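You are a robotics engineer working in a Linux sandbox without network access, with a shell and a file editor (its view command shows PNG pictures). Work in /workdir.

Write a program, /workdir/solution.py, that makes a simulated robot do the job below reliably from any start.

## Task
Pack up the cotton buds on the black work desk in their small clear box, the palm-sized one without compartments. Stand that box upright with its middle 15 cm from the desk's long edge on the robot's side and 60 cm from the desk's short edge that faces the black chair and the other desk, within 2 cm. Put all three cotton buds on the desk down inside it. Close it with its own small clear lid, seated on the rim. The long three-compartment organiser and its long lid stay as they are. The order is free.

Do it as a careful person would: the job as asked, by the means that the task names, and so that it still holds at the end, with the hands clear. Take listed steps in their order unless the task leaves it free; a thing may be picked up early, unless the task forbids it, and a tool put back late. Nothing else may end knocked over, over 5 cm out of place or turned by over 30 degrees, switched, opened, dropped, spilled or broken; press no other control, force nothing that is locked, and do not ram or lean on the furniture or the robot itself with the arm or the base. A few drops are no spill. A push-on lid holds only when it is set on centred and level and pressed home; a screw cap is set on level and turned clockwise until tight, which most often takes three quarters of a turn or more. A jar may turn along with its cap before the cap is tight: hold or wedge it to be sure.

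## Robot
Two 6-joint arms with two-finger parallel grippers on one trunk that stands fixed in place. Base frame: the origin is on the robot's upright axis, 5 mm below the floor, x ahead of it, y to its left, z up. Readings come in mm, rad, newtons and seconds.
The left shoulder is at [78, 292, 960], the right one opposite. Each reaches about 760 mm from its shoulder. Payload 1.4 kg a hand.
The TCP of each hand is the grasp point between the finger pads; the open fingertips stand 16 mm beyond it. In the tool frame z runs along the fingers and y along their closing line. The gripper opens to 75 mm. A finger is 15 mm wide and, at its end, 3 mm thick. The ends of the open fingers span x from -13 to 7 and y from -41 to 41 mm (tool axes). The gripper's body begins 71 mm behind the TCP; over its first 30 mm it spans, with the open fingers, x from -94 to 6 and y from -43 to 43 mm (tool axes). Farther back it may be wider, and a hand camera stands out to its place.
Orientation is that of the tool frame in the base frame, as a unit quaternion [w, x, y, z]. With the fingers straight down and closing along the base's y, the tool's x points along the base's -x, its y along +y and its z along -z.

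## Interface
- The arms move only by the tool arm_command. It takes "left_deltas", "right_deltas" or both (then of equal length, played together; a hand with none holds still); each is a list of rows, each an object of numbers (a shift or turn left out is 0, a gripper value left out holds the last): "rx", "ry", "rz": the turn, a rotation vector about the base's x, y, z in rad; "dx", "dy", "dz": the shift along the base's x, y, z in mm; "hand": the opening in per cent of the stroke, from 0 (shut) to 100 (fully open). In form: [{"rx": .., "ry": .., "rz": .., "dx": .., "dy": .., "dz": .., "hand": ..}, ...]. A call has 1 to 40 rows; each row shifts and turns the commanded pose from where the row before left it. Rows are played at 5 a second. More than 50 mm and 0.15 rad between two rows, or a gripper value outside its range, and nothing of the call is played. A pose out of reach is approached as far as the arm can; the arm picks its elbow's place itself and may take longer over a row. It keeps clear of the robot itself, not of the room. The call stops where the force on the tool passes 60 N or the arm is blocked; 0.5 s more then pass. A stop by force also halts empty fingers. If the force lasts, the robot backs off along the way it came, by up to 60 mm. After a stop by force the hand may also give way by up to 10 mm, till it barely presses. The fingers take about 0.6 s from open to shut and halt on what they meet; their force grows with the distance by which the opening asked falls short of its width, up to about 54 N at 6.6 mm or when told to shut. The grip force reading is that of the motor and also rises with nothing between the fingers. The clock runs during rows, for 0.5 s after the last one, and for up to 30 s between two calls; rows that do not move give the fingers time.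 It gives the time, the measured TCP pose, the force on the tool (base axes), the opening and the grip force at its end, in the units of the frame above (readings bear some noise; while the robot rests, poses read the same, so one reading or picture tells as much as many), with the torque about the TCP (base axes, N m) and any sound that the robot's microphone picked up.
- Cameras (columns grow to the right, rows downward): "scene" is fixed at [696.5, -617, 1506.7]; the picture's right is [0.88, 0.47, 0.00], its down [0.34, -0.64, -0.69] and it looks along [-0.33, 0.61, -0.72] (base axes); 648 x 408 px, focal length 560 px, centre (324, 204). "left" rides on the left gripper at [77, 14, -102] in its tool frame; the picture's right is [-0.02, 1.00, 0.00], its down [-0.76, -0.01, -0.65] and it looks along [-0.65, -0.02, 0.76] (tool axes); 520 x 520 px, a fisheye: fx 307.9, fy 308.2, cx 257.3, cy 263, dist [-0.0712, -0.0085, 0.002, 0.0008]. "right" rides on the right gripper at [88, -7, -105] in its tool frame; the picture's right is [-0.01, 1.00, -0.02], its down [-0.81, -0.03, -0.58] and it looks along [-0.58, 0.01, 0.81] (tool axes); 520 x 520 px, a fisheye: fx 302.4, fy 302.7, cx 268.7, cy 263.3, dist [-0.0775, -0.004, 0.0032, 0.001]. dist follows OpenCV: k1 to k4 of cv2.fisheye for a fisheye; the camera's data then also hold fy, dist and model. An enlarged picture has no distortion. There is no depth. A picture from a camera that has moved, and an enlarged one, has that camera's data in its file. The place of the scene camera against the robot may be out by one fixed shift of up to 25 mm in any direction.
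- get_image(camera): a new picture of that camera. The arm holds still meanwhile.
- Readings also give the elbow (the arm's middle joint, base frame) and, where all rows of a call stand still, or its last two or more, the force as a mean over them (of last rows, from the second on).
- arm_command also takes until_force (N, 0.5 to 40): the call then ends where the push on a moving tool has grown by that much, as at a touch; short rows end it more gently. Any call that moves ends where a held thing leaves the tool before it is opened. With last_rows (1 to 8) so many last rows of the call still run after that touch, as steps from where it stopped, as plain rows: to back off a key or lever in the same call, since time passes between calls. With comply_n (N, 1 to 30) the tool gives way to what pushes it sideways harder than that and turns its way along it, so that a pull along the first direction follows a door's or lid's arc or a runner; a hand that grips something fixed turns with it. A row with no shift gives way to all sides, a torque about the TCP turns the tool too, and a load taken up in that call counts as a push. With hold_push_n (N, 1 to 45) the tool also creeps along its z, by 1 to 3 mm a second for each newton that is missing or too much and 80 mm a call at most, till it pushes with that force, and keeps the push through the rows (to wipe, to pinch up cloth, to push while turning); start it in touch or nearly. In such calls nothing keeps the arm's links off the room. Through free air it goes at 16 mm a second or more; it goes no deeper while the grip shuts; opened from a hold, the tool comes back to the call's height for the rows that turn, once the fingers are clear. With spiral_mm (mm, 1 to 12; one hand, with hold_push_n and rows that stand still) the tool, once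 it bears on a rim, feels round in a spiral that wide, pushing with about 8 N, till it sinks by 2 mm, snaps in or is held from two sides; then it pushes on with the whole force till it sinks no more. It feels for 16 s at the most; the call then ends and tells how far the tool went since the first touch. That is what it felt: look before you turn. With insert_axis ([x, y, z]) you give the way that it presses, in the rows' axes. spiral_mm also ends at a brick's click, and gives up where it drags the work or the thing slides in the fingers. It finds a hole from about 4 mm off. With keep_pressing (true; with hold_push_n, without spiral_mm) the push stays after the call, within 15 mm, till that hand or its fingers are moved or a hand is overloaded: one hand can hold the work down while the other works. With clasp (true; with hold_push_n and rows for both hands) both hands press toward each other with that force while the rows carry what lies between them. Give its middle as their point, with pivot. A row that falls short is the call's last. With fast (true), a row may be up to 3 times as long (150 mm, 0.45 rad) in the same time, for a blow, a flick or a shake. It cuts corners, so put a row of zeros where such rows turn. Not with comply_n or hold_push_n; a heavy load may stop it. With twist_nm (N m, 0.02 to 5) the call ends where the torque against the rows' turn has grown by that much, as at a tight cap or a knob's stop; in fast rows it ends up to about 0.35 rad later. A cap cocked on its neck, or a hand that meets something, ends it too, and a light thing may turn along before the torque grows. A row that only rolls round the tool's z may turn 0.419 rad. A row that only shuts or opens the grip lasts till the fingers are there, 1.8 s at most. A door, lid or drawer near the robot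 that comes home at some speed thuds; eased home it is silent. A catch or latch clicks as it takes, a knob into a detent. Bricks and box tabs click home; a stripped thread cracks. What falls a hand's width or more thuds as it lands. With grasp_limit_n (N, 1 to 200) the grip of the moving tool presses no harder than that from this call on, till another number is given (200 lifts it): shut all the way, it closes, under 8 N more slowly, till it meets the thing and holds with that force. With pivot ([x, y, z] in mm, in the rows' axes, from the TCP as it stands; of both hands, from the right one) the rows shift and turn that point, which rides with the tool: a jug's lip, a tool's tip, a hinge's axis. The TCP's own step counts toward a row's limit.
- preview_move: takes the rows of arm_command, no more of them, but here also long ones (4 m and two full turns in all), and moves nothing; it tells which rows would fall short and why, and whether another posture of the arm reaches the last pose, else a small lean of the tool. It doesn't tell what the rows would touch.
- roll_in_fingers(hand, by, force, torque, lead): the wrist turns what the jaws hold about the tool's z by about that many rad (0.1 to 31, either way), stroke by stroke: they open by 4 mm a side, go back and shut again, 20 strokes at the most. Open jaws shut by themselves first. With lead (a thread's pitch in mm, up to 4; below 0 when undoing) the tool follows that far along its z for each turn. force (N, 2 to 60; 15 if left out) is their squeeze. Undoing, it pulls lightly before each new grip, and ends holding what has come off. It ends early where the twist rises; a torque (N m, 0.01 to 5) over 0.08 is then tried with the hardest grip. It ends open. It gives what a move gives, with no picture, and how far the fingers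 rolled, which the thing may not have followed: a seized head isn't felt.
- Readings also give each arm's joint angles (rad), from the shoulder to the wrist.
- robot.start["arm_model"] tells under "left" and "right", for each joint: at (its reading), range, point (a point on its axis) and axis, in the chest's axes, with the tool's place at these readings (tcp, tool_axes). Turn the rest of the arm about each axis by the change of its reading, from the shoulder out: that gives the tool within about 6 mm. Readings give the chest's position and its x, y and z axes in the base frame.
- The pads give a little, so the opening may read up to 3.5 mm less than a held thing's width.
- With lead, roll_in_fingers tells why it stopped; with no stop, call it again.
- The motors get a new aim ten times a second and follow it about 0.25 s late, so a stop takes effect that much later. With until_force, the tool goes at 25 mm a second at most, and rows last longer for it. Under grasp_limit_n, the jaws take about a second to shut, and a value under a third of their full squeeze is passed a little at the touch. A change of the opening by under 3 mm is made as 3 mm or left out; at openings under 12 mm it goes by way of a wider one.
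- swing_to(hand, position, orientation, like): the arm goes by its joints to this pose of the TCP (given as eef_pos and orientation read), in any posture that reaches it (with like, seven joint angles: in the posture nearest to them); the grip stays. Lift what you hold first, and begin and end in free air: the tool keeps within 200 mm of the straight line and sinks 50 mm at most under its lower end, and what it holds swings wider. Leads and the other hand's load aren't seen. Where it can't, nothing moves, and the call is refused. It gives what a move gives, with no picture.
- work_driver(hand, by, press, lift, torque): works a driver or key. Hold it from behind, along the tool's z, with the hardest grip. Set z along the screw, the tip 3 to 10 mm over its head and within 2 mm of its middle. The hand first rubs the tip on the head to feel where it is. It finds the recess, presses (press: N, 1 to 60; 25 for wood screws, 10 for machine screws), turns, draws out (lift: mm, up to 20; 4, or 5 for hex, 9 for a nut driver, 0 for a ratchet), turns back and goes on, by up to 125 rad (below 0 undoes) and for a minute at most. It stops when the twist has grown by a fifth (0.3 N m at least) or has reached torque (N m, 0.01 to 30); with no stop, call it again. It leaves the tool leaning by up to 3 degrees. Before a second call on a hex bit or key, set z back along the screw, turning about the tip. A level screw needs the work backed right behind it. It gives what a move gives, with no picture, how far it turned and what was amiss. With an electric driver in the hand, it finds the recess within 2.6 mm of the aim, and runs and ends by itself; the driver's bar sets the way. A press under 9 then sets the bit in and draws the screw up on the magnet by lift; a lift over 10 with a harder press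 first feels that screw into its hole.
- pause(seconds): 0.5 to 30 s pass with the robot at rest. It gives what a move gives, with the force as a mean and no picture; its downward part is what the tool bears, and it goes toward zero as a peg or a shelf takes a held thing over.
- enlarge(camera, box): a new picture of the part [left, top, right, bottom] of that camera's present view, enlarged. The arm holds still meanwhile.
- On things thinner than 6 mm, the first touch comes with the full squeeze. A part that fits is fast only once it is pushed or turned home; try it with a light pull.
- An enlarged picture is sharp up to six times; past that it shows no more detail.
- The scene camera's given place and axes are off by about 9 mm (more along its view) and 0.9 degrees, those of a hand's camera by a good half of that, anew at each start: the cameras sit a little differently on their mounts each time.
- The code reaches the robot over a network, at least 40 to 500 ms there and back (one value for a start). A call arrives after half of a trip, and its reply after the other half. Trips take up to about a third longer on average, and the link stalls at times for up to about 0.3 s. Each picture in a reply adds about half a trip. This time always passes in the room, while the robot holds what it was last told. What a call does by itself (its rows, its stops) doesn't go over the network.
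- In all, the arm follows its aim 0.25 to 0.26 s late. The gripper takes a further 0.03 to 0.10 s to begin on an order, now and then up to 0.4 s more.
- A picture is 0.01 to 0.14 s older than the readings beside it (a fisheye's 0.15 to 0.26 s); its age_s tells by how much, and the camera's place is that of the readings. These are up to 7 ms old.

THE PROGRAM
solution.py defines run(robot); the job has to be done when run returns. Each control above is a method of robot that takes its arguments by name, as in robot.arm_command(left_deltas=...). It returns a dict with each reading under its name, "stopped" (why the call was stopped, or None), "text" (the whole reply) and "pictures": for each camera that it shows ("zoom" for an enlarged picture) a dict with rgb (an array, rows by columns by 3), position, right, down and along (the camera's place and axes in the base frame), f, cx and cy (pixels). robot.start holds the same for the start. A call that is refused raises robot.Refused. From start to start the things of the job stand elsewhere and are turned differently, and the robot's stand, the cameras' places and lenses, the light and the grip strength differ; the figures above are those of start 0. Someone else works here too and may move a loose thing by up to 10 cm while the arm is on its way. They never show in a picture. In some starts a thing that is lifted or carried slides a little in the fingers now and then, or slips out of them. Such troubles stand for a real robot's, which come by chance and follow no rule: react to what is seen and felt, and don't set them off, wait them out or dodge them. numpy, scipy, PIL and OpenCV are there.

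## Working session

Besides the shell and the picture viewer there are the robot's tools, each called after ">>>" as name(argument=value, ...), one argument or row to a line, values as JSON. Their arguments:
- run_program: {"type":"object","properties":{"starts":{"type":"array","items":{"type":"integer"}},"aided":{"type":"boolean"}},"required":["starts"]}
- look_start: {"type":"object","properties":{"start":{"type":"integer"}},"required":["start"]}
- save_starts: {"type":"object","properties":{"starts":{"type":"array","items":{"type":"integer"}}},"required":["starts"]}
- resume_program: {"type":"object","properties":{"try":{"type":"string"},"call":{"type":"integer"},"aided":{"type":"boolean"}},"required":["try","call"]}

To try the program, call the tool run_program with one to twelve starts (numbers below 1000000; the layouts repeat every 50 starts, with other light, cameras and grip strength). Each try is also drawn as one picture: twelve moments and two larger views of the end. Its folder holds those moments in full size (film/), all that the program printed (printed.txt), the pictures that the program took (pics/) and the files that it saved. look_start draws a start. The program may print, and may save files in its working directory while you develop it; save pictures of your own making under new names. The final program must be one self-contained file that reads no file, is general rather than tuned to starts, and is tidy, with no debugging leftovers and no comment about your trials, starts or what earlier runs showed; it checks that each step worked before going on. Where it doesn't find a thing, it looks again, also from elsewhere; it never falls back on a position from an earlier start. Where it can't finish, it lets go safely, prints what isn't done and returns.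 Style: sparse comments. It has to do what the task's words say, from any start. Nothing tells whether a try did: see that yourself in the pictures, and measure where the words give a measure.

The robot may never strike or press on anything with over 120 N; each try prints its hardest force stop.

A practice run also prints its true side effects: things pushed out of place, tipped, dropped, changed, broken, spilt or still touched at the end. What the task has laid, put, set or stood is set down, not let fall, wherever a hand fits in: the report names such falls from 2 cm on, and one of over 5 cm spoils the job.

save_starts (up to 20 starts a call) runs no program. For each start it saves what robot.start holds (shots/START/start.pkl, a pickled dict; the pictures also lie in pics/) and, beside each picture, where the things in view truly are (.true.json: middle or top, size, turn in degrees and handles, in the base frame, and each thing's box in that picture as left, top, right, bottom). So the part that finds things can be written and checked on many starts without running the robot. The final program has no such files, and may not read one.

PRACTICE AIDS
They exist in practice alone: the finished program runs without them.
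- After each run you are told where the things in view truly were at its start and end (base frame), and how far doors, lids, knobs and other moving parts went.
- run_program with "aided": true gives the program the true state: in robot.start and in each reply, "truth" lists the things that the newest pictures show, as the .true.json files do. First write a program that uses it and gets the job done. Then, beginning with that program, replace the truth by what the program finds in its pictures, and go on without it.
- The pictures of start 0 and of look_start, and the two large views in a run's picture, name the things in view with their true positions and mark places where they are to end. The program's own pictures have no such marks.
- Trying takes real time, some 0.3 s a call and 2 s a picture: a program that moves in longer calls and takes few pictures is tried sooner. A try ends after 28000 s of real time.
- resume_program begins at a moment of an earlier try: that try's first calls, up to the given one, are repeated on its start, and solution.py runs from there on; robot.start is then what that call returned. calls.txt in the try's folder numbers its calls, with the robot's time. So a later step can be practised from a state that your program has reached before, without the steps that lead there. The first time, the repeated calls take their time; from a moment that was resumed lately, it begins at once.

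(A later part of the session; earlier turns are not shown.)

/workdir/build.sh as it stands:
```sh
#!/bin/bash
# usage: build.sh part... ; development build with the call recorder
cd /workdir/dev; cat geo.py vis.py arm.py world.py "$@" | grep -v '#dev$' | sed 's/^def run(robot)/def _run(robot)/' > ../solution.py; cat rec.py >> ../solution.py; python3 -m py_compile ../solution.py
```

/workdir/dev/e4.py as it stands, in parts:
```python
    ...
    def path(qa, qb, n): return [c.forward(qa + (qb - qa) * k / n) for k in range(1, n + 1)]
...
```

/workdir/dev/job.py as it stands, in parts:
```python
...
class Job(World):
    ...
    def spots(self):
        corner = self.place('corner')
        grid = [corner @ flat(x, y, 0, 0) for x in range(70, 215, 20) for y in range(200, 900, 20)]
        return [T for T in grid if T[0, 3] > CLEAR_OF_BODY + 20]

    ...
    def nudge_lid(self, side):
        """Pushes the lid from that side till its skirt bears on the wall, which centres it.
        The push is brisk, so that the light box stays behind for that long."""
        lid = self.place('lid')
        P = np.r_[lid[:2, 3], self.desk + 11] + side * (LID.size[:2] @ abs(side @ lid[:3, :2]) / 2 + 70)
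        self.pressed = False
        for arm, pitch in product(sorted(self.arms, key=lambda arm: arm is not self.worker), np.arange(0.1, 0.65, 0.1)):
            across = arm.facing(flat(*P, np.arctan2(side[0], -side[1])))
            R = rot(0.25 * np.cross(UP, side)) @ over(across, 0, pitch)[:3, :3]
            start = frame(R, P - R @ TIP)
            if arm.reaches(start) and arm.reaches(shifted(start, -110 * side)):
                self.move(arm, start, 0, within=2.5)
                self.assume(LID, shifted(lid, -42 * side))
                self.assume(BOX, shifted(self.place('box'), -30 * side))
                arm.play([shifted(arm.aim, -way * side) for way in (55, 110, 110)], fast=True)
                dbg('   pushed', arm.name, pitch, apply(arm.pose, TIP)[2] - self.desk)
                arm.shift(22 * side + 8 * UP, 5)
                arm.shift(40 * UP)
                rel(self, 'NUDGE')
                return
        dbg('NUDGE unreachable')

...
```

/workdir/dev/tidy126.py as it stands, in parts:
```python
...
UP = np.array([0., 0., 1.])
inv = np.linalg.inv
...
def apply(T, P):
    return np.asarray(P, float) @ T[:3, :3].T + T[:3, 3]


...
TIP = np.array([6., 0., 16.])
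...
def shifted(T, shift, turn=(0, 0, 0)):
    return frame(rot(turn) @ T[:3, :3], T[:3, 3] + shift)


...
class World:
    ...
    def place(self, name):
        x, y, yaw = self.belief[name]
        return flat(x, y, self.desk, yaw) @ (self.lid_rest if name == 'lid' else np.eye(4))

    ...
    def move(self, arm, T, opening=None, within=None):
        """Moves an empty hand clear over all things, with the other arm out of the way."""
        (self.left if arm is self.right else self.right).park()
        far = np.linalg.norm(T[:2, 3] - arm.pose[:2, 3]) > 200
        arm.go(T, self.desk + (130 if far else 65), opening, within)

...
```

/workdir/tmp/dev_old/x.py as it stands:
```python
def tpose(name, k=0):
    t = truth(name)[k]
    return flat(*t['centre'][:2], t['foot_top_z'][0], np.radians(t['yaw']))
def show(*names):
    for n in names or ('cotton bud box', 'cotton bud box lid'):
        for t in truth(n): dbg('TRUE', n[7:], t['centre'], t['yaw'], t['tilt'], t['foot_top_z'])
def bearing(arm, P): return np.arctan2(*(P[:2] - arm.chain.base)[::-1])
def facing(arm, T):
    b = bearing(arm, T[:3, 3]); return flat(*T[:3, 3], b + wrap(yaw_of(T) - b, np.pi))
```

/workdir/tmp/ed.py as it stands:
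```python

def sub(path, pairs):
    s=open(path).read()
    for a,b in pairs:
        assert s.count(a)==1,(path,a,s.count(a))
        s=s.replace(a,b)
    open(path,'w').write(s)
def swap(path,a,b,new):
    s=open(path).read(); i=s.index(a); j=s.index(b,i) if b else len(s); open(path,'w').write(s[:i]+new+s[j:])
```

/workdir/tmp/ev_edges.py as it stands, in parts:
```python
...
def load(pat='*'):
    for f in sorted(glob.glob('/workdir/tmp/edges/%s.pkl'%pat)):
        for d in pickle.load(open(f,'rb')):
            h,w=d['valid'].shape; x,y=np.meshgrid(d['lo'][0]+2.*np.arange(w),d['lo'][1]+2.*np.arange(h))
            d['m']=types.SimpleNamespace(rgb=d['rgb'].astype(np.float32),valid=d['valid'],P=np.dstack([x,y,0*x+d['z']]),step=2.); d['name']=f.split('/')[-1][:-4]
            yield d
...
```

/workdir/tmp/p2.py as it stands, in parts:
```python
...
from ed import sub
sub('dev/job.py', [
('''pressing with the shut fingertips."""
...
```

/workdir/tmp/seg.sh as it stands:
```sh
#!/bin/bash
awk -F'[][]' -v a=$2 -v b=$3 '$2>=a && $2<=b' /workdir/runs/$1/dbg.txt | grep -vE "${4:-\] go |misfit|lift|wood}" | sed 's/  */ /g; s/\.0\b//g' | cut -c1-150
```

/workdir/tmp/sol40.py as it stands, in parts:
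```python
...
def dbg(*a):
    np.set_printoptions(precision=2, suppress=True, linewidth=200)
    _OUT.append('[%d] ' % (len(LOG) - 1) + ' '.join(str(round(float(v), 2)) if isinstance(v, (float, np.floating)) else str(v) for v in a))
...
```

View /workdir/runs/127_start637/film.png

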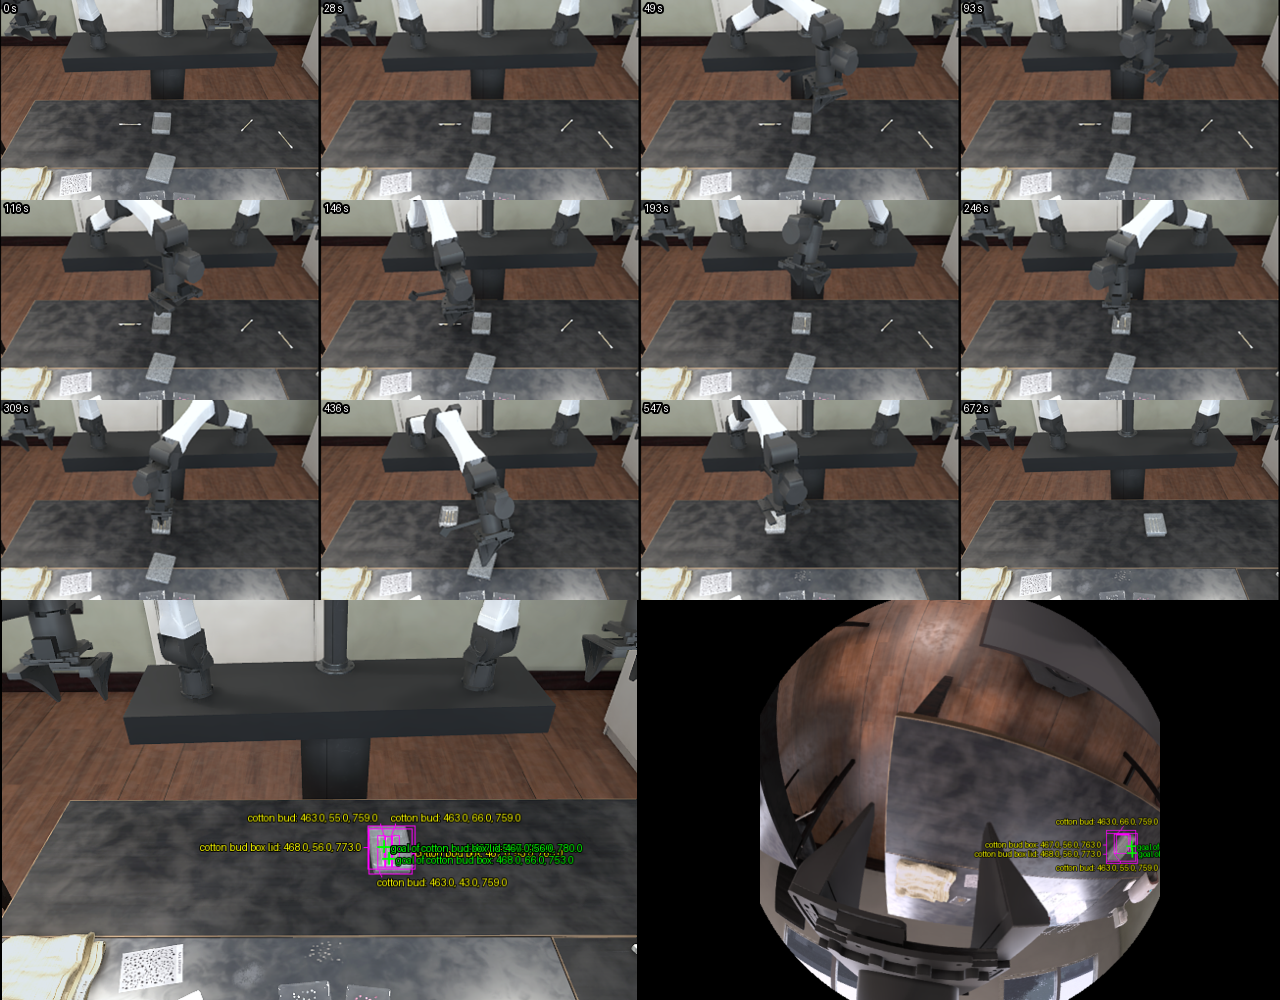

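```bash
cd /workdir; for r in 127_start637 127_start650 127_start651; do echo == $r; awk '{d=$2-p; p=$2; printf "%s:%s%.1f ", $1, substr($4,1,1), d}' runs/$r/calls.txt | tr ' ' '\n' | tail -60 | tr '\n' ' '; echo; done; grep -h "STOP" runs/{05,06,07,12}*/dbg.txt | cut -c1-140 | head; ./build.sh x.py job.py
```

```text
== 127_start637
180:e1.1 181:a4.1 182:a1.6 183:a1.8 184:a2.3 185:a3.8 186:a1.4 187:a2.0 188:a2.0 189:a4.7 190:e0.3 191:a4.4 192:e0.3 193:a6.0 194:e0.3 195:a8.7 196:e0.2 197:a8.1 198:a1.4 199:a5.0 200:e0.3 201:a4.9 202:e0.3 203:a5.7 204:e0.3 205:a8.7 206:e0.3 207:a8.2 208:a1.4 209:a2.1 210:a2.0 211:a5.2 212:e0.3 213:a5.6 214:a2.0 215:a4.8 216:a2.1 217:a3.8 218:e0.3 219:a4.6 220:e0.5 221:a6.1 222:e0.3 223:a8.0 224:e0.4 225:a5.9 226:e0.4 227:a7.1 228:a2.8 229:a6.2 230:a1.4 231:a1.4 232:a1.4 233:a1.3 234:a1.8 235:a2.2 236:a6.4 237:a6.5 238:e0.3 239:a6.8 
== 127_start650
230:a1.5 231:a1.8 232:a2.2 233:a3.6 234:a1.3 235:a1.9 236:a1.9 237:a4.4 238:e0.2 239:a5.3 240:e0.3 241:a6.1 242:e0.2 243:a9.1 244:e0.2 245:a8.9 246:a1.3 247:a1.9 248:a1.9 249:a5.0 250:e0.2 251:a5.8 252:a1.9 253:a4.8 254:a2.0 255:a3.9 256:e0.3 257:a4.6 258:e0.2 259:a6.8 260:e0.2 261:a9.2 262:e0.2 263:a6.9 264:e0.2 265:a7.1 266:a8.1 267:a3.7 268:a2.8 269:a7.5 270:a2.2 271:a1.3 272:a1.2 273:a1.7 274:a2.2 275:a4.9 276:e0.2 277:a7.4 278:a2.9 279:a2.9 280:a0.8 281:a1.4 282:a1.3 283:a1.3 284:a1.3 285:a1.9 286:a2.2 287:a5.7 288:e0.2 289:a7.2 
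== 127_start651
191:e0.3 192:e1.2 193:a4.0 194:e0.3 195:a4.0 196:a3.0 197:a2.8 198:a1.9 199:a2.2 200:a2.0 201:a4.7 202:e0.3 203:e1.0 204:a4.0 205:a2.9 206:a1.6 207:a1.8 208:a2.2 209:a3.9 210:a1.4 211:a2.1 212:a2.0 213:a4.2 214:e0.4 215:a4.3 216:e0.3 217:a5.5 218:e0.3 219:a9.0 220:e0.3 221:a7.9 222:a1.4 223:a2.1 224:a2.0 225:a5.2 226:e0.4 227:a5.1 228:a2.1 229:a4.8 230:a2.0 231:a3.9 232:e0.3 233:a4.4 234:e0.3 235:a5.9 236:e0.3 237:a9.0 238:e0.3 239:a5.8 240:e0.3 241:a6.7 242:a2.9 243:a5.6 244:a1.6 245:a1.5 246:a2.2 247:a6.9 248:a6.4 249:e0.3 250:a7.7 
[216] STOP stopped in row 9 (right hand): the held thing left the tool; the commanded pose is now the measured one
[70] STOP stopped in row 1 (right hand): the force on the tool passed its limit at 60 N (the readings are from after the stop); the commande
[159] STOP stopped in row 7 (right hand): the force on the tool passed its limit at 88 N (the readings are from after the stop); the command
[62] STOP stopped in row 7 (right hand): the held thing left the tool; the commanded pose is now the measured one
[402] STOP stopped in row 3 (right hand): the held thing left the tool; the commanded pose is now the measured one
[120] STOP stopped in row 1 (left hand): the force on the tool passed its limit at 60 N (the readings are from after the stop); the commande
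[102] STOP stopped in row 5 (left hand): the held thing left the tool; the commanded pose is now the measured one
[247] STOP stopped in row 8 (right hand): the held thing left the tool; the commanded pose is now the measured one
[174] STOP stopped in row 11 (right hand): the held thing left the tool; the commanded pose is now the measured one
[174] STOP stopped in row 11 (right hand): the held thing left the tool; the commanded pose is now the measured one
```

>>> run_program(
  starts=[637,650],
  aided=true,
)

```text
start 637: the program ran to its end; ended at 629 s after 231 calls; force stops 0; side effects: none; picture: runs/128_start637/film.png
truly, at the start (base frame, mm): cotton bud box middle [451.0, -53.0, 763.0], turned -7.0 degrees; work desk top [678.0, 66.0, 753.0], turned -93.0 degrees; cotton bud middle [468.0, 234.0, 755.0], turned -46.0 degrees; cotton bud middle [443.0, -160.0, 755.0], turned 86.0 degrees; cotton bud middle [539.0, 335.0, 755.0], turned 11.0 degrees; cotton bud box lid middle [629.0, -64.0, 758.0], turned -18.0 degrees
truly, at the end (base frame, mm): cotton bud box middle [468.0, 58.0, 763.0], turned -6.0 degrees; work desk top [678.0, 66.0, 753.0], turned -93.0 degrees; cotton bud middle [464.0, 47.0, 759.0], turned -5.0 degrees; cotton bud middle [470.0, 69.0, 759.0], turned -6.0 degrees; cotton bud middle [466.0, 57.0, 759.0], turned -6.0 degrees; cotton bud box lid middle [469.0, 58.0, 773.0], turned -6.0 degrees; sixty second key middle [660.0, 522.0, 843.0], slid to -0.0 (shut 0.0, open 2.0)
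truly, parts that move: sixty second key slides from 0 (shut) to 2 (open) mm: -0 at the start, -0 to -0 on the way, -0 at the end; thirty second key slides from 0 (shut) to 2 (open) mm: -0 at the start, -0 to -0 on the way, -0 at the end
VERDICT goal [ 0. -9.] buds 3 lid [ 1.  0. 10.] 0 setbacks 0 sets 1 presses 1

start 650: the program ran to its end; ended at 751 s after 292 calls; force stops 0; side effects: none; picture: runs/128_start650/film.png
truly, at the start (base frame, mm): cotton bud box middle [475.0, -127.0, 765.0], turned 4.0 degrees; work desk top [731.0, 139.0, 755.0], turned -87.0 degrees; cotton bud middle [407.0, 264.0, 757.0], turned -177.0 degrees; cotton bud middle [415.0, -27.0, 757.0], turned -77.0 degrees; cotton bud middle [514.0, 349.0, 757.0], turned 104.0 degrees; cotton bud box lid middle [588.0, -124.0, 760.0], turned -56.0 degrees
truly, at the end (base frame, mm): cotton bud box middle [527.0, 121.0, 765.0], turned -1.0 degrees; work desk top [731.0, 139.0, 755.0], turned -87.0 degrees; cotton bud middle [523.0, 102.0, 761.0], turned 179.0 degrees; cotton bud middle [523.0, 126.0, 761.0], turned 179.0 degrees; cotton bud middle [524.0, 119.0, 761.0], turned 179.0 degrees; cotton bud box lid middle [528.0, 122.0, 775.0], turned -1.0 degrees; practice tile middle [598.0, 454.0, 760.0], turned 40.0 degrees; sixty second key middle [669.0, 591.0, 845.0], slid to -0.0 (shut 0.0, open 2.0)
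truly, parts that move: sixty second key slides from 0 (shut) to 2 (open) mm: -0 at the start, -0 to -0 on the way, -0 at the end; thirty second key slides from 0 (shut) to 2 (open) mm: -0 at the start, -0 to -0 on the way, -0 at the end
VERDICT goal [5. 3.] buds 3 lid [ 1.  1. 10.] 0 setbacks 1 sets 1 presses 1
```

```bash
cd /workdir; for r in 127_start637 128_start637 127_start650 128_start650; do echo == $r; awk '{d=$2-p; p=$2; if($4=="arm_command"){ if(!s) printf "[%s] ", $1; s=1; printf "%.1f ", d} else {s=0}}' runs/$r/calls.txt | sed 's/.*\[\(4[5-9]\)\]/[\1]/'; echo; done; grep -B4 "STOP.*limit" runs/{05,06,07}*/dbg.txt | sed 's/  */ /g' | cut -c1-170 | head -30
```

```text
== 127_start637
[49] 5.6 [51] 5.2 [53] 3.2 2.4 2.8 2.1 [58] 5.7 [61] 3.5 3.0 2.9 1.8 2.2 4.5 [69] 6.1 6.7 [72] 5.8 [74] 7.9 [76] 5.7 [78] 5.6 [80] 4.7 [82] 3.3 2.6 3.1 2.0 [87] 5.0 [90] 3.7 2.9 2.2 2.2 4.3 [97] 5.7 [99] 4.2 [101] 3.4 2.6 2.7 2.0 [106] 5.1 [109] 3.6 3.1 3.0 3.0 3.1 3.0 2.8 2.3 2.2 5.1 [121] 7.1 6.7 [124] 4.9 [127] 3.2 [129] 5.2 [131] 3.7 3.0 4.0 2.6 1.8 3.8 2.7 1.6 2.4 3.4 [142] 5.2 [144] 4.8 [147] 6.3 3.8 2.8 2.0 2.0 1.8 2.2 5.4 [156] 4.8 [159] 6.1 3.0 2.8 3.5 2.2 1.8 2.3 5.2 [168] 4.5 [171] 4.4 [173] 3.9 3.0 2.9 2.2 2.0 5.1 [181] 4.1 1.6 1.8 2.3 3.8 1.4 2.0 2.0 4.7 [191] 4.4 [193] 6.0 [195] 8.7 [197] 8.1 1.4 5.0 [201] 4.9 [203] 5.7 [205] 8.7 [207] 8.2 1.4 2.1 2.0 5.2 [213] 5.6 2.0 4.8 2.1 3.8 [219] 4.6 [221] 6.1 [223] 8.0 [225] 5.9 [227] 7.1 2.8 6.2 1.4 1.4 1.4 1.3 1.8 2.2 6.4 6.5 [239] 6.8 
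== 128_start637
[49] 5.6 [51] 5.2 [53] 3.2 2.4 3.0 2.2 [58] 5.7 [61] 3.6 3.2 2.8 1.8 2.3 4.4 [69] 6.0 6.6 [72] 5.7 [74] 7.9 [76] 5.6 [78] 5.4 [80] 4.6 [82] 3.2 2.7 2.7 2.0 [87] 4.9 [90] 3.8 3.0 3.0 2.9 2.2 2.2 4.3 [99] 5.5 [101] 4.3 [103] 3.4 3.2 2.7 2.7 2.0 [109] 5.2 [112] 3.6 3.1 2.8 2.3 2.2 5.1 [120] 7.0 6.7 [123] 4.9 [126] 3.2 [128] 5.2 [130] 3.6 4.1 2.6 1.8 3.6 2.6 1.8 2.4 3.4 [140] 4.7 [142] 4.7 [145] 5.7 2.9 2.0 2.0 1.9 2.1 5.5 [153] 4.7 [156] 6.1 3.0 2.8 3.5 2.2 1.8 2.3 5.2 [165] 4.4 [168] 4.4 [170] 3.9 2.8 2.2 2.2 4.6 [177] 4.0 1.7 1.8 2.3 [182] 4.0 3.0 1.4 2.1 2.0 [188] 4.6 [190] 4.9 [192] 5.7 [194] 8.8 [196] 8.6 1.5 2.2 2.1 [201] 5.4 [203] 5.9 2.1 4.9 2.1 [208] 4.4 [210] 4.7 [212] 5.8 [214] 7.8 [216] 6.2 [218] 7.2 2.8 2.8 5.4 1.4 1.4 1.2 1.8 2.3 6.3 5.8 [230] 6.9 
== 127_start650
[1] 4.4 1.6 [5] 2.1 [7] 4.7 4.3 1.5 [12] 2.1 [14] 4.6 [16] 7.5 [18] 4.5 [20] 5.7 [22] 8.0 [24] 5.7 [26] 5.4 [28] 4.0 [30] 5.9 [32] 6.5 4.9 [35] 5.2 [38] 8.3 [40] 4.9 [43] 5.3 [52] 4.5 [55] 4.6 5.9 [60] 4.3 [63] 4.6 6.2 [66] 5.2 [68] 3.1 2.3 2.5 2.0 [73] 5.7 [76] 3.4 2.8 1.7 2.1 3.9 [83] 3.1 [85] 6.4 [87] 3.8 3.8 2.8 1.8 4.1 2.6 1.7 2.4 3.7 [97] 4.2 [100] 6.0 6.5 [103] 5.7 [105] 8.0 [107] 5.5 [109] 5.1 [111] 4.1 [113] 3.1 2.3 2.1 2.0 [118] 1.7 2.7 1.7 1.9 2.1 4.9 [126] 4.7 [129] 3.4 [131] 3.8 [133] 3.1 2.7 3.2 1.9 [138] 4.3 [141] 3.6 2.7 1.6 2.2 4.1 [148] 5.3 [150] 5.4 [152] 3.0 2.4 2.5 2.0 [157] 6.0 [160] 3.6 2.7 1.7 2.2 4.1 [167] 6.7 5.5 [170] 4.8 [173] 3.3 [175] 5.0 [177] 3.8 3.9 2.6 1.7 4.3 2.6 1.7 2.3 3.8 [187] 4.6 [189] 4.7 [192] 6.0 2.7 1.7 2.4 1.1 1.1 1.9 2.2 4.9 [202] 4.8 [205] 5.9 2.7 3.3 2.6 1.3 1.4 1.1 2.2 2.2 4.7 [216] 4.4 [219] 5.1 [221] 3.5 2.9 2.7 2.3 1.9 4.6 [229] 3.9 1.5 1.8 2.2 3.6 1.3 1.9 1.9 4.4 [239] 5.3 [241] 6.1 [243] 9.1 [245] 8.9 1.3 1.9 1.9 5.0 [251] 5.8 1.9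 4.8 2.0 3.9 [257] 4.6 [259] 6.8 [261] 9.2 [263] 6.9 [265] 7.1 8.1 3.7 2.8 7.5 2.2 1.3 1.2 1.7 2.2 4.9 [277] 7.4 2.9 2.9 0.8 1.4 1.3 1.3 1.3 1.9 2.2 5.7 [289] 7.2 
== 128_start650
[45] 5.3 [53] 4.4 [56] 4.5 5.9 [62] 4.3 [65] 4.6 6.2 [68] 5.1 [70] 3.1 3.0 2.3 2.6 1.8 [76] 5.6 [79] 3.5 2.9 2.8 1.7 2.2 3.9 [87] 3.0 [89] 6.4 [91] 3.7 2.9 3.9 2.5 1.8 4.1 2.5 1.8 2.3 3.9 [102] 3.8 [105] 5.9 6.1 [108] 5.5 [110] 7.9 [112] 5.5 [114] 5.0 [116] 4.1 [118] 3.2 2.3 3.0 2.0 [123] 4.2 [126] 3.6 2.7 1.8 2.0 4.6 [133] 5.2 [135] 5.5 [137] 3.1 2.3 2.6 1.9 [142] 1.6 2.9 1.7 1.7 2.1 5.6 [150] 5.1 [153] 3.6 [155] 5.5 [157] 3.1 2.7 3.1 2.1 [162] 6.0 [165] 3.4 2.7 1.8 2.2 4.6 [172] 6.7 5.6 [175] 4.7 [178] 3.3 [180] 4.9 [182] 3.7 3.0 2.9 3.0 2.9 3.9 2.5 1.8 4.3 2.5 1.8 2.1 4.0 [196] 4.4 [198] 4.5 [201] 5.9 2.8 1.8 2.3 1.2 1.1 1.9 2.1 5.0 [211] 4.7 [214] 6.0 2.7 3.4 2.4 1.2 1.4 1.1 1.9 2.2 4.7 [225] 4.4 [228] 5.0 [230] 3.6 2.9 2.8 2.1 1.9 4.6 [238] 4.0 2.7 1.5 1.6 2.1 [244] 3.8 1.3 1.9 2.0 [249] 4.0 [251] 5.5 [253] 6.0 [255] 9.1 [257] 8.6 1.4 1.9 1.9 [262] 5.4 [264] 5.5 2.0 4.7 2.0 [269] 3.8 [271] 5.0 [273] 6.7 [275] 9.5 [277] 7.1 [279] 7.1 8.1 3.8 2.7 7.7 2.4 1.3 1.1 1.9 2.2 5.1 [291] 7.3 
runs/052_start107/dbg.txt-[66] go [-0.69 -0.36 2.22] 1.03
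runs/052_start107/dbg.txt-[67] bud right 1.0 (np.float64(75.0), np.float32(1.8399919), np.float32(0.17420846), np.float32(6.5327296)) [-1.38 -0.66]
runs/052_start107/dbg.txt-[68] go [ 0.24 0.36 -0.39] 0.46
runs/052_start107/dbg.txt-[69] down [-0.06 -0.37 -1.42] [-1.5 0. 5.2]
runs/052_start107/dbg.txt:[70] STOP stopped in row 1 (right hand): the force on the tool passed its limit at 60 N (the readings are from after the stop); the commanded po
--
runs/055_start51/dbg.txt-[155] go [ 0.61 0.07 -5.58] 1.79
runs/055_start51/dbg.txt-[156] go [ 0.61 -0.13 -4.98] 1.62
runs/055_start51/dbg.txt-[157] go [ 0.11 -0.13 -4.58] 1.39
runs/055_start51/dbg.txt-[158] lower 17.96
runs/055_start51/dbg.txt:[159] STOP stopped in row 7 (right hand): the force on the tool passed its limit at 88 N (the readings are from after the stop); the commanded po
--
runs/058_start111/dbg.txt-[116] go [ 0.15 -0.41 0.67] 0.62
runs/058_start111/dbg.txt-[117] bud left 1.0 (np.float64(74.75), np.float32(2.122364), np.float32(0.16430733), np.float32(4.2248373)) [ 2.82 -2.34]
runs/058_start111/dbg.txt-[118] go [-0.06 0.4 0.62] 0.48
runs/058_start111/dbg.txt-[119] down [-0.75 0.24 -2.45] [-1.6 -0.9 6. ]
runs/058_start111/dbg.txt:[120] STOP stopped in row 1 (left hand): the force on the tool passed its limit at 60 N (the readings are from after the stop); the commanded po
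--
runs/065_start208/dbg.txt-[79] go [-0.93 -0.49 1.93] 1.2
runs/065_start208/dbg.txt-[80] bud right 1.0 (np.float64(74.5), np.float32(1.7907715), np.float32(0.15734187), np.float32(7.416507)) [-0.79 5.04]
runs/065_start208/dbg.txt-[81] go [ 0.2 -0.2 -1.09] 0.46
runs/065_start208/dbg.txt-[82] down [-0.26 0.72 -1.15] [-2.9 -0.5 6.7]
runs/065_start208/dbg.txt:[83] STOP stopped in row 2 (right hand): the force on the tool passed its limit at 60 N (the readings are from after the stop); the commanded po
--
runs/067_start215/dbg.txt-[79] bud right 1.0 (np.float64(75.0), np.float32(1.8986686), np.float32(0.19793762), np.float32(7.0782166)) [-0.5 1.05]
runs/067_start215/dbg.txt-[80] go [-1.72 0.3 -0.09] 1.75
runs/067_start215/dbg.txt-[81] go [-0.12 0. 0.11] 0.13
runs/067_start215/dbg.txt-[82] down [-0.74 0.12 -1.31] [-0.9 0.8 7.2]
runs/067_start215/dbg.txt:[83] STOP stopped in row 1 (right hand): the force on the tool passed its limit at 60 N (the readings are from after the stop); the commanded po
--
```

```bash
cd /workdir; cat > solution.py <<'EOF'
import cv2, numpy as np
def run(robot):
    print('\n'.join(l[:400] for l in robot.start['text'].split('\n') if not l.startswith(('left', 'chest'))))
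    robot.enlarge(camera='scene', box=[180, 150, 420, 330])
    r = robot.get_image(camera='right')
    for t in r.get('truth', []):
        if 'box' in t['name'] or 'desk' in t['name']: print(t['name'], t.get('centre', t.get('top')), t['yaw'], t.get('tilt'), t.get('foot_top_z'))
EOF
grep -E "pushed|REL|LIE" runs/128_start637/dbg.txt | sed 's/  */ /g' | cut -c1-140; cat runs/{07,12}*/dbg.txt | grep -E " pushed " | awk '{print $NF}' | sort -n | awk '{a[NR]=$1} END{print NR, a[1], a[2], a[3], a[int(NR*.1)], a[int(NR/2)], a[int(NR*.9)], a[NR]}'
```

```text
[181] REL FREE box [416.0, -147.0] -2.0 lid [-3. -6. 14.] -1.0 tilt 6 [14. 34.] belief [-3. 8.]
[184] pushed right 0.1 4.01
[187] REL NUDGE box [419.0, -116.0] -3.0 lid [-4. 1. 12.] 0.0 tilt 3 [15. 29.] belief [-3. 12.]
[195] LIE 7.18 17.97 [-3.59 0.83 56.87]
[197] pushed right 0.1 7.72
[200] REL NUDGE box [453.0, -117.0] -6.0 lid [ 1. 0. 10.] 0.0 tilt 0 [15. 25.] belief [-1. 7.]
[207] REL PRESSED box [452.0, -118.0] -5.0 lid [ 1. 0. 10.] 0.0 tilt 0 [15. 24.] belief [4. 3.]
[215] LIE 1.98 14.84 [-0.63 0.75 56.99]
175 2.03 2.59 2.59 3.7 7.81 10.63 15.68
```

>>> resume_program(
  try="127_start637",
  call=198,
  aided=true,
)

```text
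start 637: the program ran to its end; ended at 538 s after 2 calls; force stops 1, the hardest at 79 N; side effects: none; picture: runs/129_start637/film.png
truly, at the start (base frame, mm): cotton bud box middle [451.0, -53.0, 763.0], turned -7.0 degrees; work desk top [678.0, 66.0, 753.0], turned -93.0 degrees; cotton bud middle [468.0, 234.0, 755.0], turned -46.0 degrees; cotton bud middle [443.0, -160.0, 755.0], turned 86.0 degrees; cotton bud middle [539.0, 335.0, 755.0], turned 11.0 degrees; cotton bud box lid middle [629.0, -64.0, 758.0], turned -18.0 degrees
truly, at the end (base frame, mm): cotton bud box middle [423.0, -137.0, 763.0], turned -3.0 degrees; work desk top [678.0, 66.0, 753.0], turned -93.0 degrees; cotton bud middle [418.0, -149.0, 759.0], turned -3.0 degrees; cotton bud middle [425.0, -126.0, 759.0], turned -3.0 degrees; cotton bud middle [423.0, -138.0, 759.0], turned -3.0 degrees; cotton bud box lid middle [423.0, -137.0, 774.0], turned -4.0 degrees; nail sticker sheet middle [669.0, -298.0, 754.0], its own corners [[644.0, -343.0, 753.0], [706.0, -335.0, 753.0], [694.0, -253.0, 753.0], [633.0, -262.0, 753.0]], 100% lying open; silver stud pouch middle [756.0, -89.0, 756.0]; pink bead pouch middle [754.0, -14.0, 756.0]; sixty second key middle [660.0, 522.0, 843.0], slid to -0.0 (shut 0.0, open 2.0); empty film wrapper middle [774.0, -149.0, 755.0], its own corners [[737.0, -134.0, 758.0], [736.0, -155.0, 753.0], [810.0, -165.0, 758.0], [813.0, -143.0, 754.0]], 87% lying open; black bead pouch middle [761.0, -240.0, 760.0]; thirty second key middle [664.0, 606.0, 843.0], slid to -0.0 (shut 0.0, open 2.0)
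truly, parts that move: sixty second key slides from 0 (shut) to 2 (open) mm: -0 at the start, -0 to -0 on the way, -0 at the end; thirty second key slides from 0 (shut) to 2 (open) mm: -0 at the start, -0 to -0 on the way, -0 at the end
t: 536.5
right_eef_pos: [356.1, -109.9, 779.7]
right_orientation: [0.169, -0.68, 0.711, -0.054]
right_contact_force: [3.1, 1.9, 0.8]
right_wrist_torque: [-0.01, 0.06, 0.04]
right_grip_width: 0.0
right_gripper_force: 0.0
right_joint angles: [0.705, 0.422, 0.0, 2.231, 0.145, 1.656, -0.838]
right_elbow: [158.0, -217.0, 1200.9]
right joints allow a turn about the tool's z of: [2.967, -1.222]
stops so far: 1, the hardest at 79 N
stopped in row 3 (right hand): the force on the tool passed its limit at 79 N (the readings are from after the stop); the commanded pose is now the measured one
cotton bud box [423.0, -137.0, 763.0] -3.0 0 [753.0, 773.0]
work desk [678.0, 66.0, 753.0] -93.0 None None
cotton bud box lid [423.0, -137.0, 774.0] -4.0 2 [768.0, 780.0]
```

>>> resume_program(
  try="127_start637",
  call=197,
  aided=true,
)

```text
start 637: the program ran to its end; ended at 536 s after 2 calls; force stops 0; side effects: none; picture: runs/130_start637/film.png
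truly, at the start (base frame, mm): cotton bud box middle [451.0, -53.0, 763.0], turned -7.0 degrees; work desk top [678.0, 66.0, 753.0], turned -93.0 degrees; cotton bud middle [468.0, 234.0, 755.0], turned -46.0 degrees; cotton bud middle [443.0, -160.0, 755.0], turned 86.0 degrees; cotton bud middle [539.0, 335.0, 755.0], turned 11.0 degrees; cotton bud box lid middle [629.0, -64.0, 758.0], turned -18.0 degrees
truly, at the end (base frame, mm): cotton bud box middle [415.0, -136.0, 763.0], turned -3.0 degrees; work desk top [678.0, 66.0, 753.0], turned -93.0 degrees; cotton bud middle [412.0, -148.0, 759.0], turned -3.0 degrees; cotton bud middle [420.0, -126.0, 759.0], turned -3.0 degrees; cotton bud middle [417.0, -137.0, 759.0], turned -3.0 degrees; cotton bud box lid middle [412.0, -136.0, 775.0], turned -3.0 degrees; sixty second key middle [660.0, 522.0, 843.0], slid to -0.0 (shut 0.0, open 2.0); nail sticker sheet middle [669.0, -298.0, 754.0], its own corners [[644.0, -343.0, 753.0], [706.0, -335.0, 753.0], [694.0, -253.0, 753.0], [633.0, -262.0, 753.0]], 100% lying open; thirty second key middle [664.0, 606.0, 843.0], slid to -0.0 (shut 0.0, open 2.0)
truly, parts that move: sixty second key slides from 0 (shut) to 2 (open) mm: -0 at the start, -0 to -0 on the way, -0 at the end; thirty second key slides from 0 (shut) to 2 (open) mm: -0 at the start, -0 to -0 on the way, -0 at the end
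t: 535.1
right_eef_pos: [285.5, -104.5, 781.1]
right_orientation: [0.174, -0.679, 0.71, -0.064]
right_contact_force: [-0.3, 0.1, 2.6]
right_wrist_torque: [-0.05, -0.03, -0.02]
right_grip_width: 0.0
right_gripper_force: 40.4
right_joint angles: [0.899, 0.291, 0.0, 2.433, 0.084, 1.744, -0.654]
right_elbow: [120.0, -225.0, 1212.9]
right joints allow a turn about the tool's z of: [0.873, -1.047]
cotton bud box [415.0, -136.0, 763.0] -3.0 0 [753.0, 773.0]
work desk [678.0, 66.0, 753.0] -93.0 None None
cotton bud box lid [412.0, -136.0, 775.0] -3.0 3 [768.0, 782.0]
```

```bash
cd /workdir; ls runs/129_start637/pics runs/130_start637/pics | tail -12; python3 - <<'EOF'
import cv2,glob,numpy as np,os
T=[]
for r in ('130_start637','129_start637'):
    fs=sorted(glob.glob('/workdir/runs/%s/pics/*.png'%r),key=lambda f:int(os.path.basename(f).split('_')[0]))[-2:]
    T.append(np.hstack([cv2.resize(im,(int(im.shape[1]*480/im.shape[0]),480)) for im in map(cv2.imread,fs)]))
cv2.imwrite('/workdir/tmp/a.png',np.vstack(T))
EOF
```

```text
runs/129_start637/pics:
241_zoom.json
241_zoom.png
242_right.json
242_right.png

runs/130_start637/pics:
240_zoom.json
240_zoom.png
241_right.json
241_right.png
```

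View /workdir/tmp/a.png

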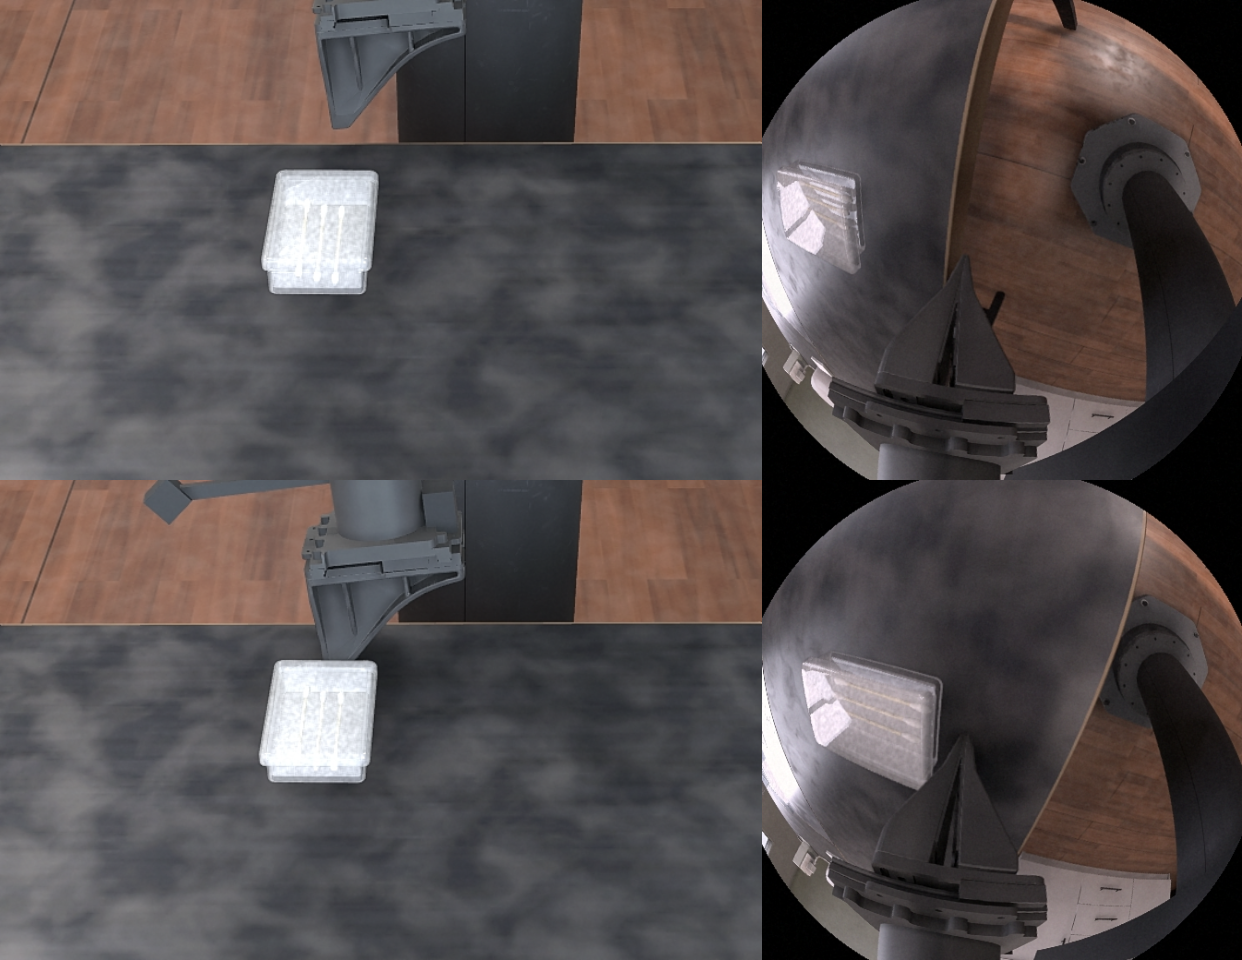

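```bash
cd /workdir; cat > tmp/nud.py <<'EOF'
import pickle,glob,re,numpy as np,sys
from scipy.spatial.transform import Rotation as Ro
rows=[]
for f in sorted(glob.glob('runs/12[2-8]*/log.pkl')+glob.glob('runs/07*/log.pkl')+sum((glob.glob('runs/%s*/log.pkl'%a) for a in sys.argv[1:]),[])):
    if sys.argv[1:] and not any('/'+a in f for a in sys.argv[1:]): continue
    L=pickle.load(open(f,'rb')); D={int(m[1]):float(m[2]) for m in re.finditer(r'\[(\d+)\] +pushed \w+ \S+ (\S+)',open(f.replace('log.pkl','dbg.txt')).read())}
    for i,(n,k,r) in enumerate(L):
        if k.get('fast'):
            a='left' if 'left_deltas' in k else 'right'; d=k[a+'_deltas'][0]; u=np.array([d['dx'],d['dy']]); u/=np.linalg.norm(u)
            def tip(r):
                w,x,y,z=r[a+'_orientation']; return np.array(r[a+'_eef_pos'])+Ro.from_quat([x,y,z,w]).apply([6,0,16])
            p,q=tip(L[i-1][2]),tip(r); rad=(p+q)[:2]/2-(78,292 if a=='left' else -292); dist=np.linalg.norm(rad)
            rows.append((u@rad/dist,dist,q[2]-p[2],D.get(i,np.nan),r[a+'_contact_force'][2]))
R=np.array(rows); np.set_printoptions(precision=1,suppress=True)
for lo,hi in ((-1,-.7),(-.7,0),(0,.4),(.4,.7),(.7,1.01)):
    S=R[(R[:,0]>=lo)&(R[:,0]<hi)]
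    if len(S): print(lo,hi,len(S),'sink',np.percentile(S[:,2],[0,25,50,75,100]),'end height',np.nanpercentile(S[:,3],[0,25,50,75,100]))
EOF
python3 tmp/nud.py; grep -l "desk + 1[0-9]\]" dev/job*.py | xargs grep -ho "desk + 1[0-9]\]" | uniq -c
```

```text
-1 -0.7 2 sink [-10.   -9.4  -8.7  -8.1  -7.5] end height [3.7 3.9 4.2 4.4 4.7]
-0.7 0 11 sink [-13.4 -10.4  -8.3  -7.5  -6.4] end height [2.  2.7 2.9 3.7 5.7]
0 0.4 66 sink [-7.7 -4.7 -2.9 -1.6  0.7] end height [ 2.6  4.8  7.8  8.8 13.3]
0.4 0.7 28 sink [-3.9 -0.8 -0.   0.5  4.1] end height [ 5.6  7.6  8.2 10.  15.7]
0.7 1.01 68 sink [-5.4 -1.4 -0.6  0.2  2.3] end height [ 2.9  7.1  8.   9.4 14.9]
     13 desk + 11]
```

```bash
cd /workdir; cat > solution.py <<'EOF'
import numpy as np
from scipy.spatial.transform import Rotation as Ro
def tip(r):
    w,x,y,z=r['right_orientation']; return (np.array(r['right_eef_pos'])+Ro.from_quat([x,y,z,w]).apply([6,0,16])).round(1)
def run(robot):
    print('start', tip(robot.start))
    r=robot.arm_command(right_deltas=[{'dz':8}]*2+[{'dx':10}]*6+[{'dz':-4}]*3+[{}]); print(tip(r), r['right_contact_force'])
    for k in range(9):
        r=robot.arm_command(right_deltas=[{'dz':-2.5},{}]); print(tip(r), r['right_contact_force'])
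    robot.arm_command(right_deltas=[{'dz':10}]*4)
EOF
cat runs/{07,12}*/dbg.txt | grep -B1 -E " pushed " | grep " go " | sed 's/.*go \[//; s/\].*//' | awk '{print $3}' | sort -n | awk '{a[NR]=$1} END{print NR, a[1], a[int(NR*.1)], a[int(NR/2)], a[int(NR*.9)], a[NR]}'; bash tmp/seg.sh 128_start637 195 198 "fit|lift"
```

```text
175 -4.91 -0.98 0.62 3.19 5.3
[195] see right lid 0.88 [ 3.52 -3.42] [17.97 0.45 -4. ]
[195] moved 3.16
[195] LIE 7.18 17.97 [-3.59 0.83 56.87]
[196] go [-0.01 -2.1 0.37] 2.15
[197] pushed right 0.1 7.72
```

>>> resume_program(
  try="127_start637",
  call=197,
  aided=true,
)

```text
start 637: the program ran to its end; ended at 551 s after 11 calls; force stops 0; side effects: none; picture: runs/131_start637/film.png
truly, at the start (base frame, mm): cotton bud box middle [451.0, -53.0, 763.0], turned -7.0 degrees; work desk top [678.0, 66.0, 753.0], turned -93.0 degrees; cotton bud middle [468.0, 234.0, 755.0], turned -46.0 degrees; cotton bud middle [443.0, -160.0, 755.0], turned 86.0 degrees; cotton bud middle [539.0, 335.0, 755.0], turned 11.0 degrees; cotton bud box lid middle [629.0, -64.0, 758.0], turned -18.0 degrees
truly, at the end (base frame, mm): cotton bud box middle [415.0, -136.0, 763.0], turned -3.0 degrees; work desk top [678.0, 66.0, 753.0], turned -93.0 degrees; cotton bud middle [412.0, -148.0, 759.0], turned -3.0 degrees; cotton bud middle [420.0, -126.0, 759.0], turned -3.0 degrees; cotton bud middle [417.0, -137.0, 759.0], turned -3.0 degrees; cotton bud box lid middle [412.0, -136.0, 775.0], turned -3.0 degrees; nail sticker sheet middle [669.0, -298.0, 754.0], its own corners [[644.0, -343.0, 753.0], [706.0, -335.0, 753.0], [694.0, -253.0, 753.0], [633.0, -262.0, 753.0]], 100% lying open; silver stud pouch middle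 [756.0, -89.0, 756.0]; pink bead pouch middle [754.0, -14.0, 756.0]; empty film wrapper middle [774.0, -149.0, 755.0], its own corners [[737.0, -134.0, 758.0], [736.0, -155.0, 753.0], [810.0, -165.0, 758.0], [813.0, -143.0, 754.0]], 87% lying open; black bead pouch middle [761.0, -240.0, 760.0]
start [ 290.7 -108.1  765.2]
[ 348.2 -110.2  769. ] [-1.8, -1.3, 1.2]
[ 347.9 -109.7  767.5] [-0.8, -0.7, 1.9]
[ 349.1 -108.8  765. ] [-1.6, 0.4, 3.8]
[ 349.9 -108.8  763.9] [-0.3, 0.4, 2.0]
[ 350.1 -108.6  763.3] [-2.4, -0.2, 3.6]
[ 350.  -108.6  763.1] [-1.6, -0.6, 5.9]
[ 349.9 -109.   762.6] [-3.2, -0.6, 8.8]
[ 349.9 -109.   762.4] [-4.2, -1.0, 10.9]
[ 349.8 -109.   762.1] [-4.6, -1.6, 13.0]
[ 350.  -108.8  761.8] [-6.1, -1.0, 14.9]
```

```bash
cd /workdir; cat > solution.py <<'EOF'
import numpy as np
from scipy.spatial.transform import Rotation as Ro
def tip(r):
    w,x,y,z=r['right_orientation']; return (np.array(r['right_eef_pos'])+Ro.from_quat([x,y,z,w]).apply([6,0,16])).round(1)
def run(robot):
    print('start', tip(robot.start))
    r=robot.arm_command(right_deltas=[{'dz':10}]*3+[{'dz':-3}]*5+[{}]); print(tip(r), r['right_contact_force'])
    r=robot.arm_command(right_deltas=[{'dx':55,'dy':-3,'dz':-15},{'dx':55,'dy':-3},{}], fast=True); print(tip(r), r['right_contact_force'], r['stopped'])
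    robot.arm_command(right_deltas=[{'dx':-5,'dz':2}]*4+[{'dz':10}]*4)
    for t in robot.get_image(camera='scene').get('truth', []):
        if 'box' in t['name']: print(t['name'], t['centre'], t['yaw'], t.get('tilt'), t.get('foot_top_z'))
EOF
```

```text
(no output)
```

>>> resume_program(
  try="127_start637",
  call=197,
  aided=true,
)

```text
start 637: the program ran to its end; ended at 542 s after 4 calls; force stops 0; side effects: none; picture: runs/132_start637/film.png
truly, at the start (base frame, mm): cotton bud box middle [451.0, -53.0, 763.0], turned -7.0 degrees; work desk top [678.0, 66.0, 753.0], turned -93.0 degrees; cotton bud middle [468.0, 234.0, 755.0], turned -46.0 degrees; cotton bud middle [443.0, -160.0, 755.0], turned 86.0 degrees; cotton bud middle [539.0, 335.0, 755.0], turned 11.0 degrees; cotton bud box lid middle [629.0, -64.0, 758.0], turned -18.0 degrees
truly, at the end (base frame, mm): cotton bud box middle [449.0, -137.0, 763.0], turned -5.0 degrees; work desk top [678.0, 66.0, 753.0], turned -93.0 degrees; cotton bud middle [443.0, -149.0, 759.0], turned -5.0 degrees; cotton bud middle [451.0, -127.0, 759.0], turned -5.0 degrees; cotton bud middle [449.0, -138.0, 759.0], turned -5.0 degrees; cotton bud box lid middle [449.0, -137.0, 775.0], turned -5.0 degrees; nail sticker sheet middle [669.0, -298.0, 754.0], its own corners [[644.0, -343.0, 753.0], [706.0, -335.0, 753.0], [694.0, -253.0, 753.0], [633.0, -262.0, 753.0]], 100% lying open; silver stud pouch middle [756.0, -89.0, 756.0]; pink bead pouch middle [754.0, -14.0, 756.0]; black bead pouch middle [761.0, -240.0, 760.0]; empty film wrapper middle [774.0, -149.0, 755.0], its own corners [[737.0, -134.0, 758.0], [736.0, -155.0, 753.0], [810.0, -165.0, 758.0], [813.0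, -143.0, 754.0]], 87% lying open; pearl bead pouch middle [804.0, -215.0, 756.0]
start [ 290.7 -108.1  765.2]
[ 290.3 -109.2  781.2] [-0.4, 0.0, 1.6]
[ 397.9 -115.4  766. ] [-2.4, -1.4, 1.6] None
cotton bud box [449.0, -137.0, 763.0] -5.0 0 [753.0, 773.0]
cotton bud box lid [449.0, -137.0, 775.0] -5.0 2 [769.0, 781.0]
```

```bash
cd /workdir; cp dev/job.py dev/job126.py; cat > tmp/p3.py <<'EOF'
import sys; sys.path.insert(0,'tmp')
from ed import sub
sub('dev/job.py', [
("for x in range(70, 215, 20)", "for x in range(90, 215, 20)"),
('''        The push is brisk, so that the light box stays behind for that long."""
''', '''        The push is brisk, so that the light box stays behind for that long. From beyond the desk, it starts higher."""
'''),
('''        self.pressed = False
        for arm, pitch in product(''', '''        rise = 15 * UP * (apply(inv(self.place('corner')), P)[0] < 12)
        self.pressed = False
        for arm, pitch in product('''),
("""                self.move(arm, start, 0, within=2.5)
""", """                self.move(arm, shifted(start, rise), 0, within=2.5)
"""),
("shifted(arm.aim, -way * side) for way", "shifted(arm.aim, -way * side - rise) for way"),
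("dbg('   pushed', arm.name, pitch, apply(arm.pose, TIP)[2] - self.desk)", "dbg('   pushed', arm.name, pitch, apply(arm.pose, TIP)[2] - self.desk, rise[2])"),
])
EOF
python3 tmp/p3.py; ./build.sh x.py job.py; sed -n '/def nudge_lid/,/def free_lid/p' dev/job.py
```

```text
    def nudge_lid(self, side):
        """Pushes the lid from that side till its skirt bears on the wall, which centres it.
        The push is brisk, so that the light box stays behind for that long. From beyond the desk, it starts higher."""
        lid = self.place('lid')
        P = np.r_[lid[:2, 3], self.desk + 11] + side * (LID.size[:2] @ abs(side @ lid[:3, :2]) / 2 + 70)
        rise = 15 * UP * (apply(inv(self.place('corner')), P)[0] < 12)
        self.pressed = False
        for arm, pitch in product(sorted(self.arms, key=lambda arm: arm is not self.worker), np.arange(0.1, 0.65, 0.1)):
            across = arm.facing(flat(*P, np.arctan2(side[0], -side[1])))
            R = rot(0.25 * np.cross(UP, side)) @ over(across, 0, pitch)[:3, :3]
            start = frame(R, P - R @ TIP)
            if arm.reaches(start) and arm.reaches(shifted(start, -110 * side)):
                self.move(arm, shifted(start, rise), 0, within=2.5)
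                self.assume(LID, shifted(lid, -42 * side))
                self.assume(BOX, shifted(self.place('box'), -30 * side))
                arm.play([shifted(arm.aim, -way * side - rise) for way in (55, 110, 110)], fast=True)
                dbg('   pushed', arm.name, pitch, apply(arm.pose, TIP)[2] - self.desk, rise[2])
                arm.shift(22 * side + 8 * UP, 5)
                arm.shift(40 * UP)
                rel(self, 'NUDGE')
                return
        dbg('NUDGE unreachable')

    def free_lid(self, arm):
```

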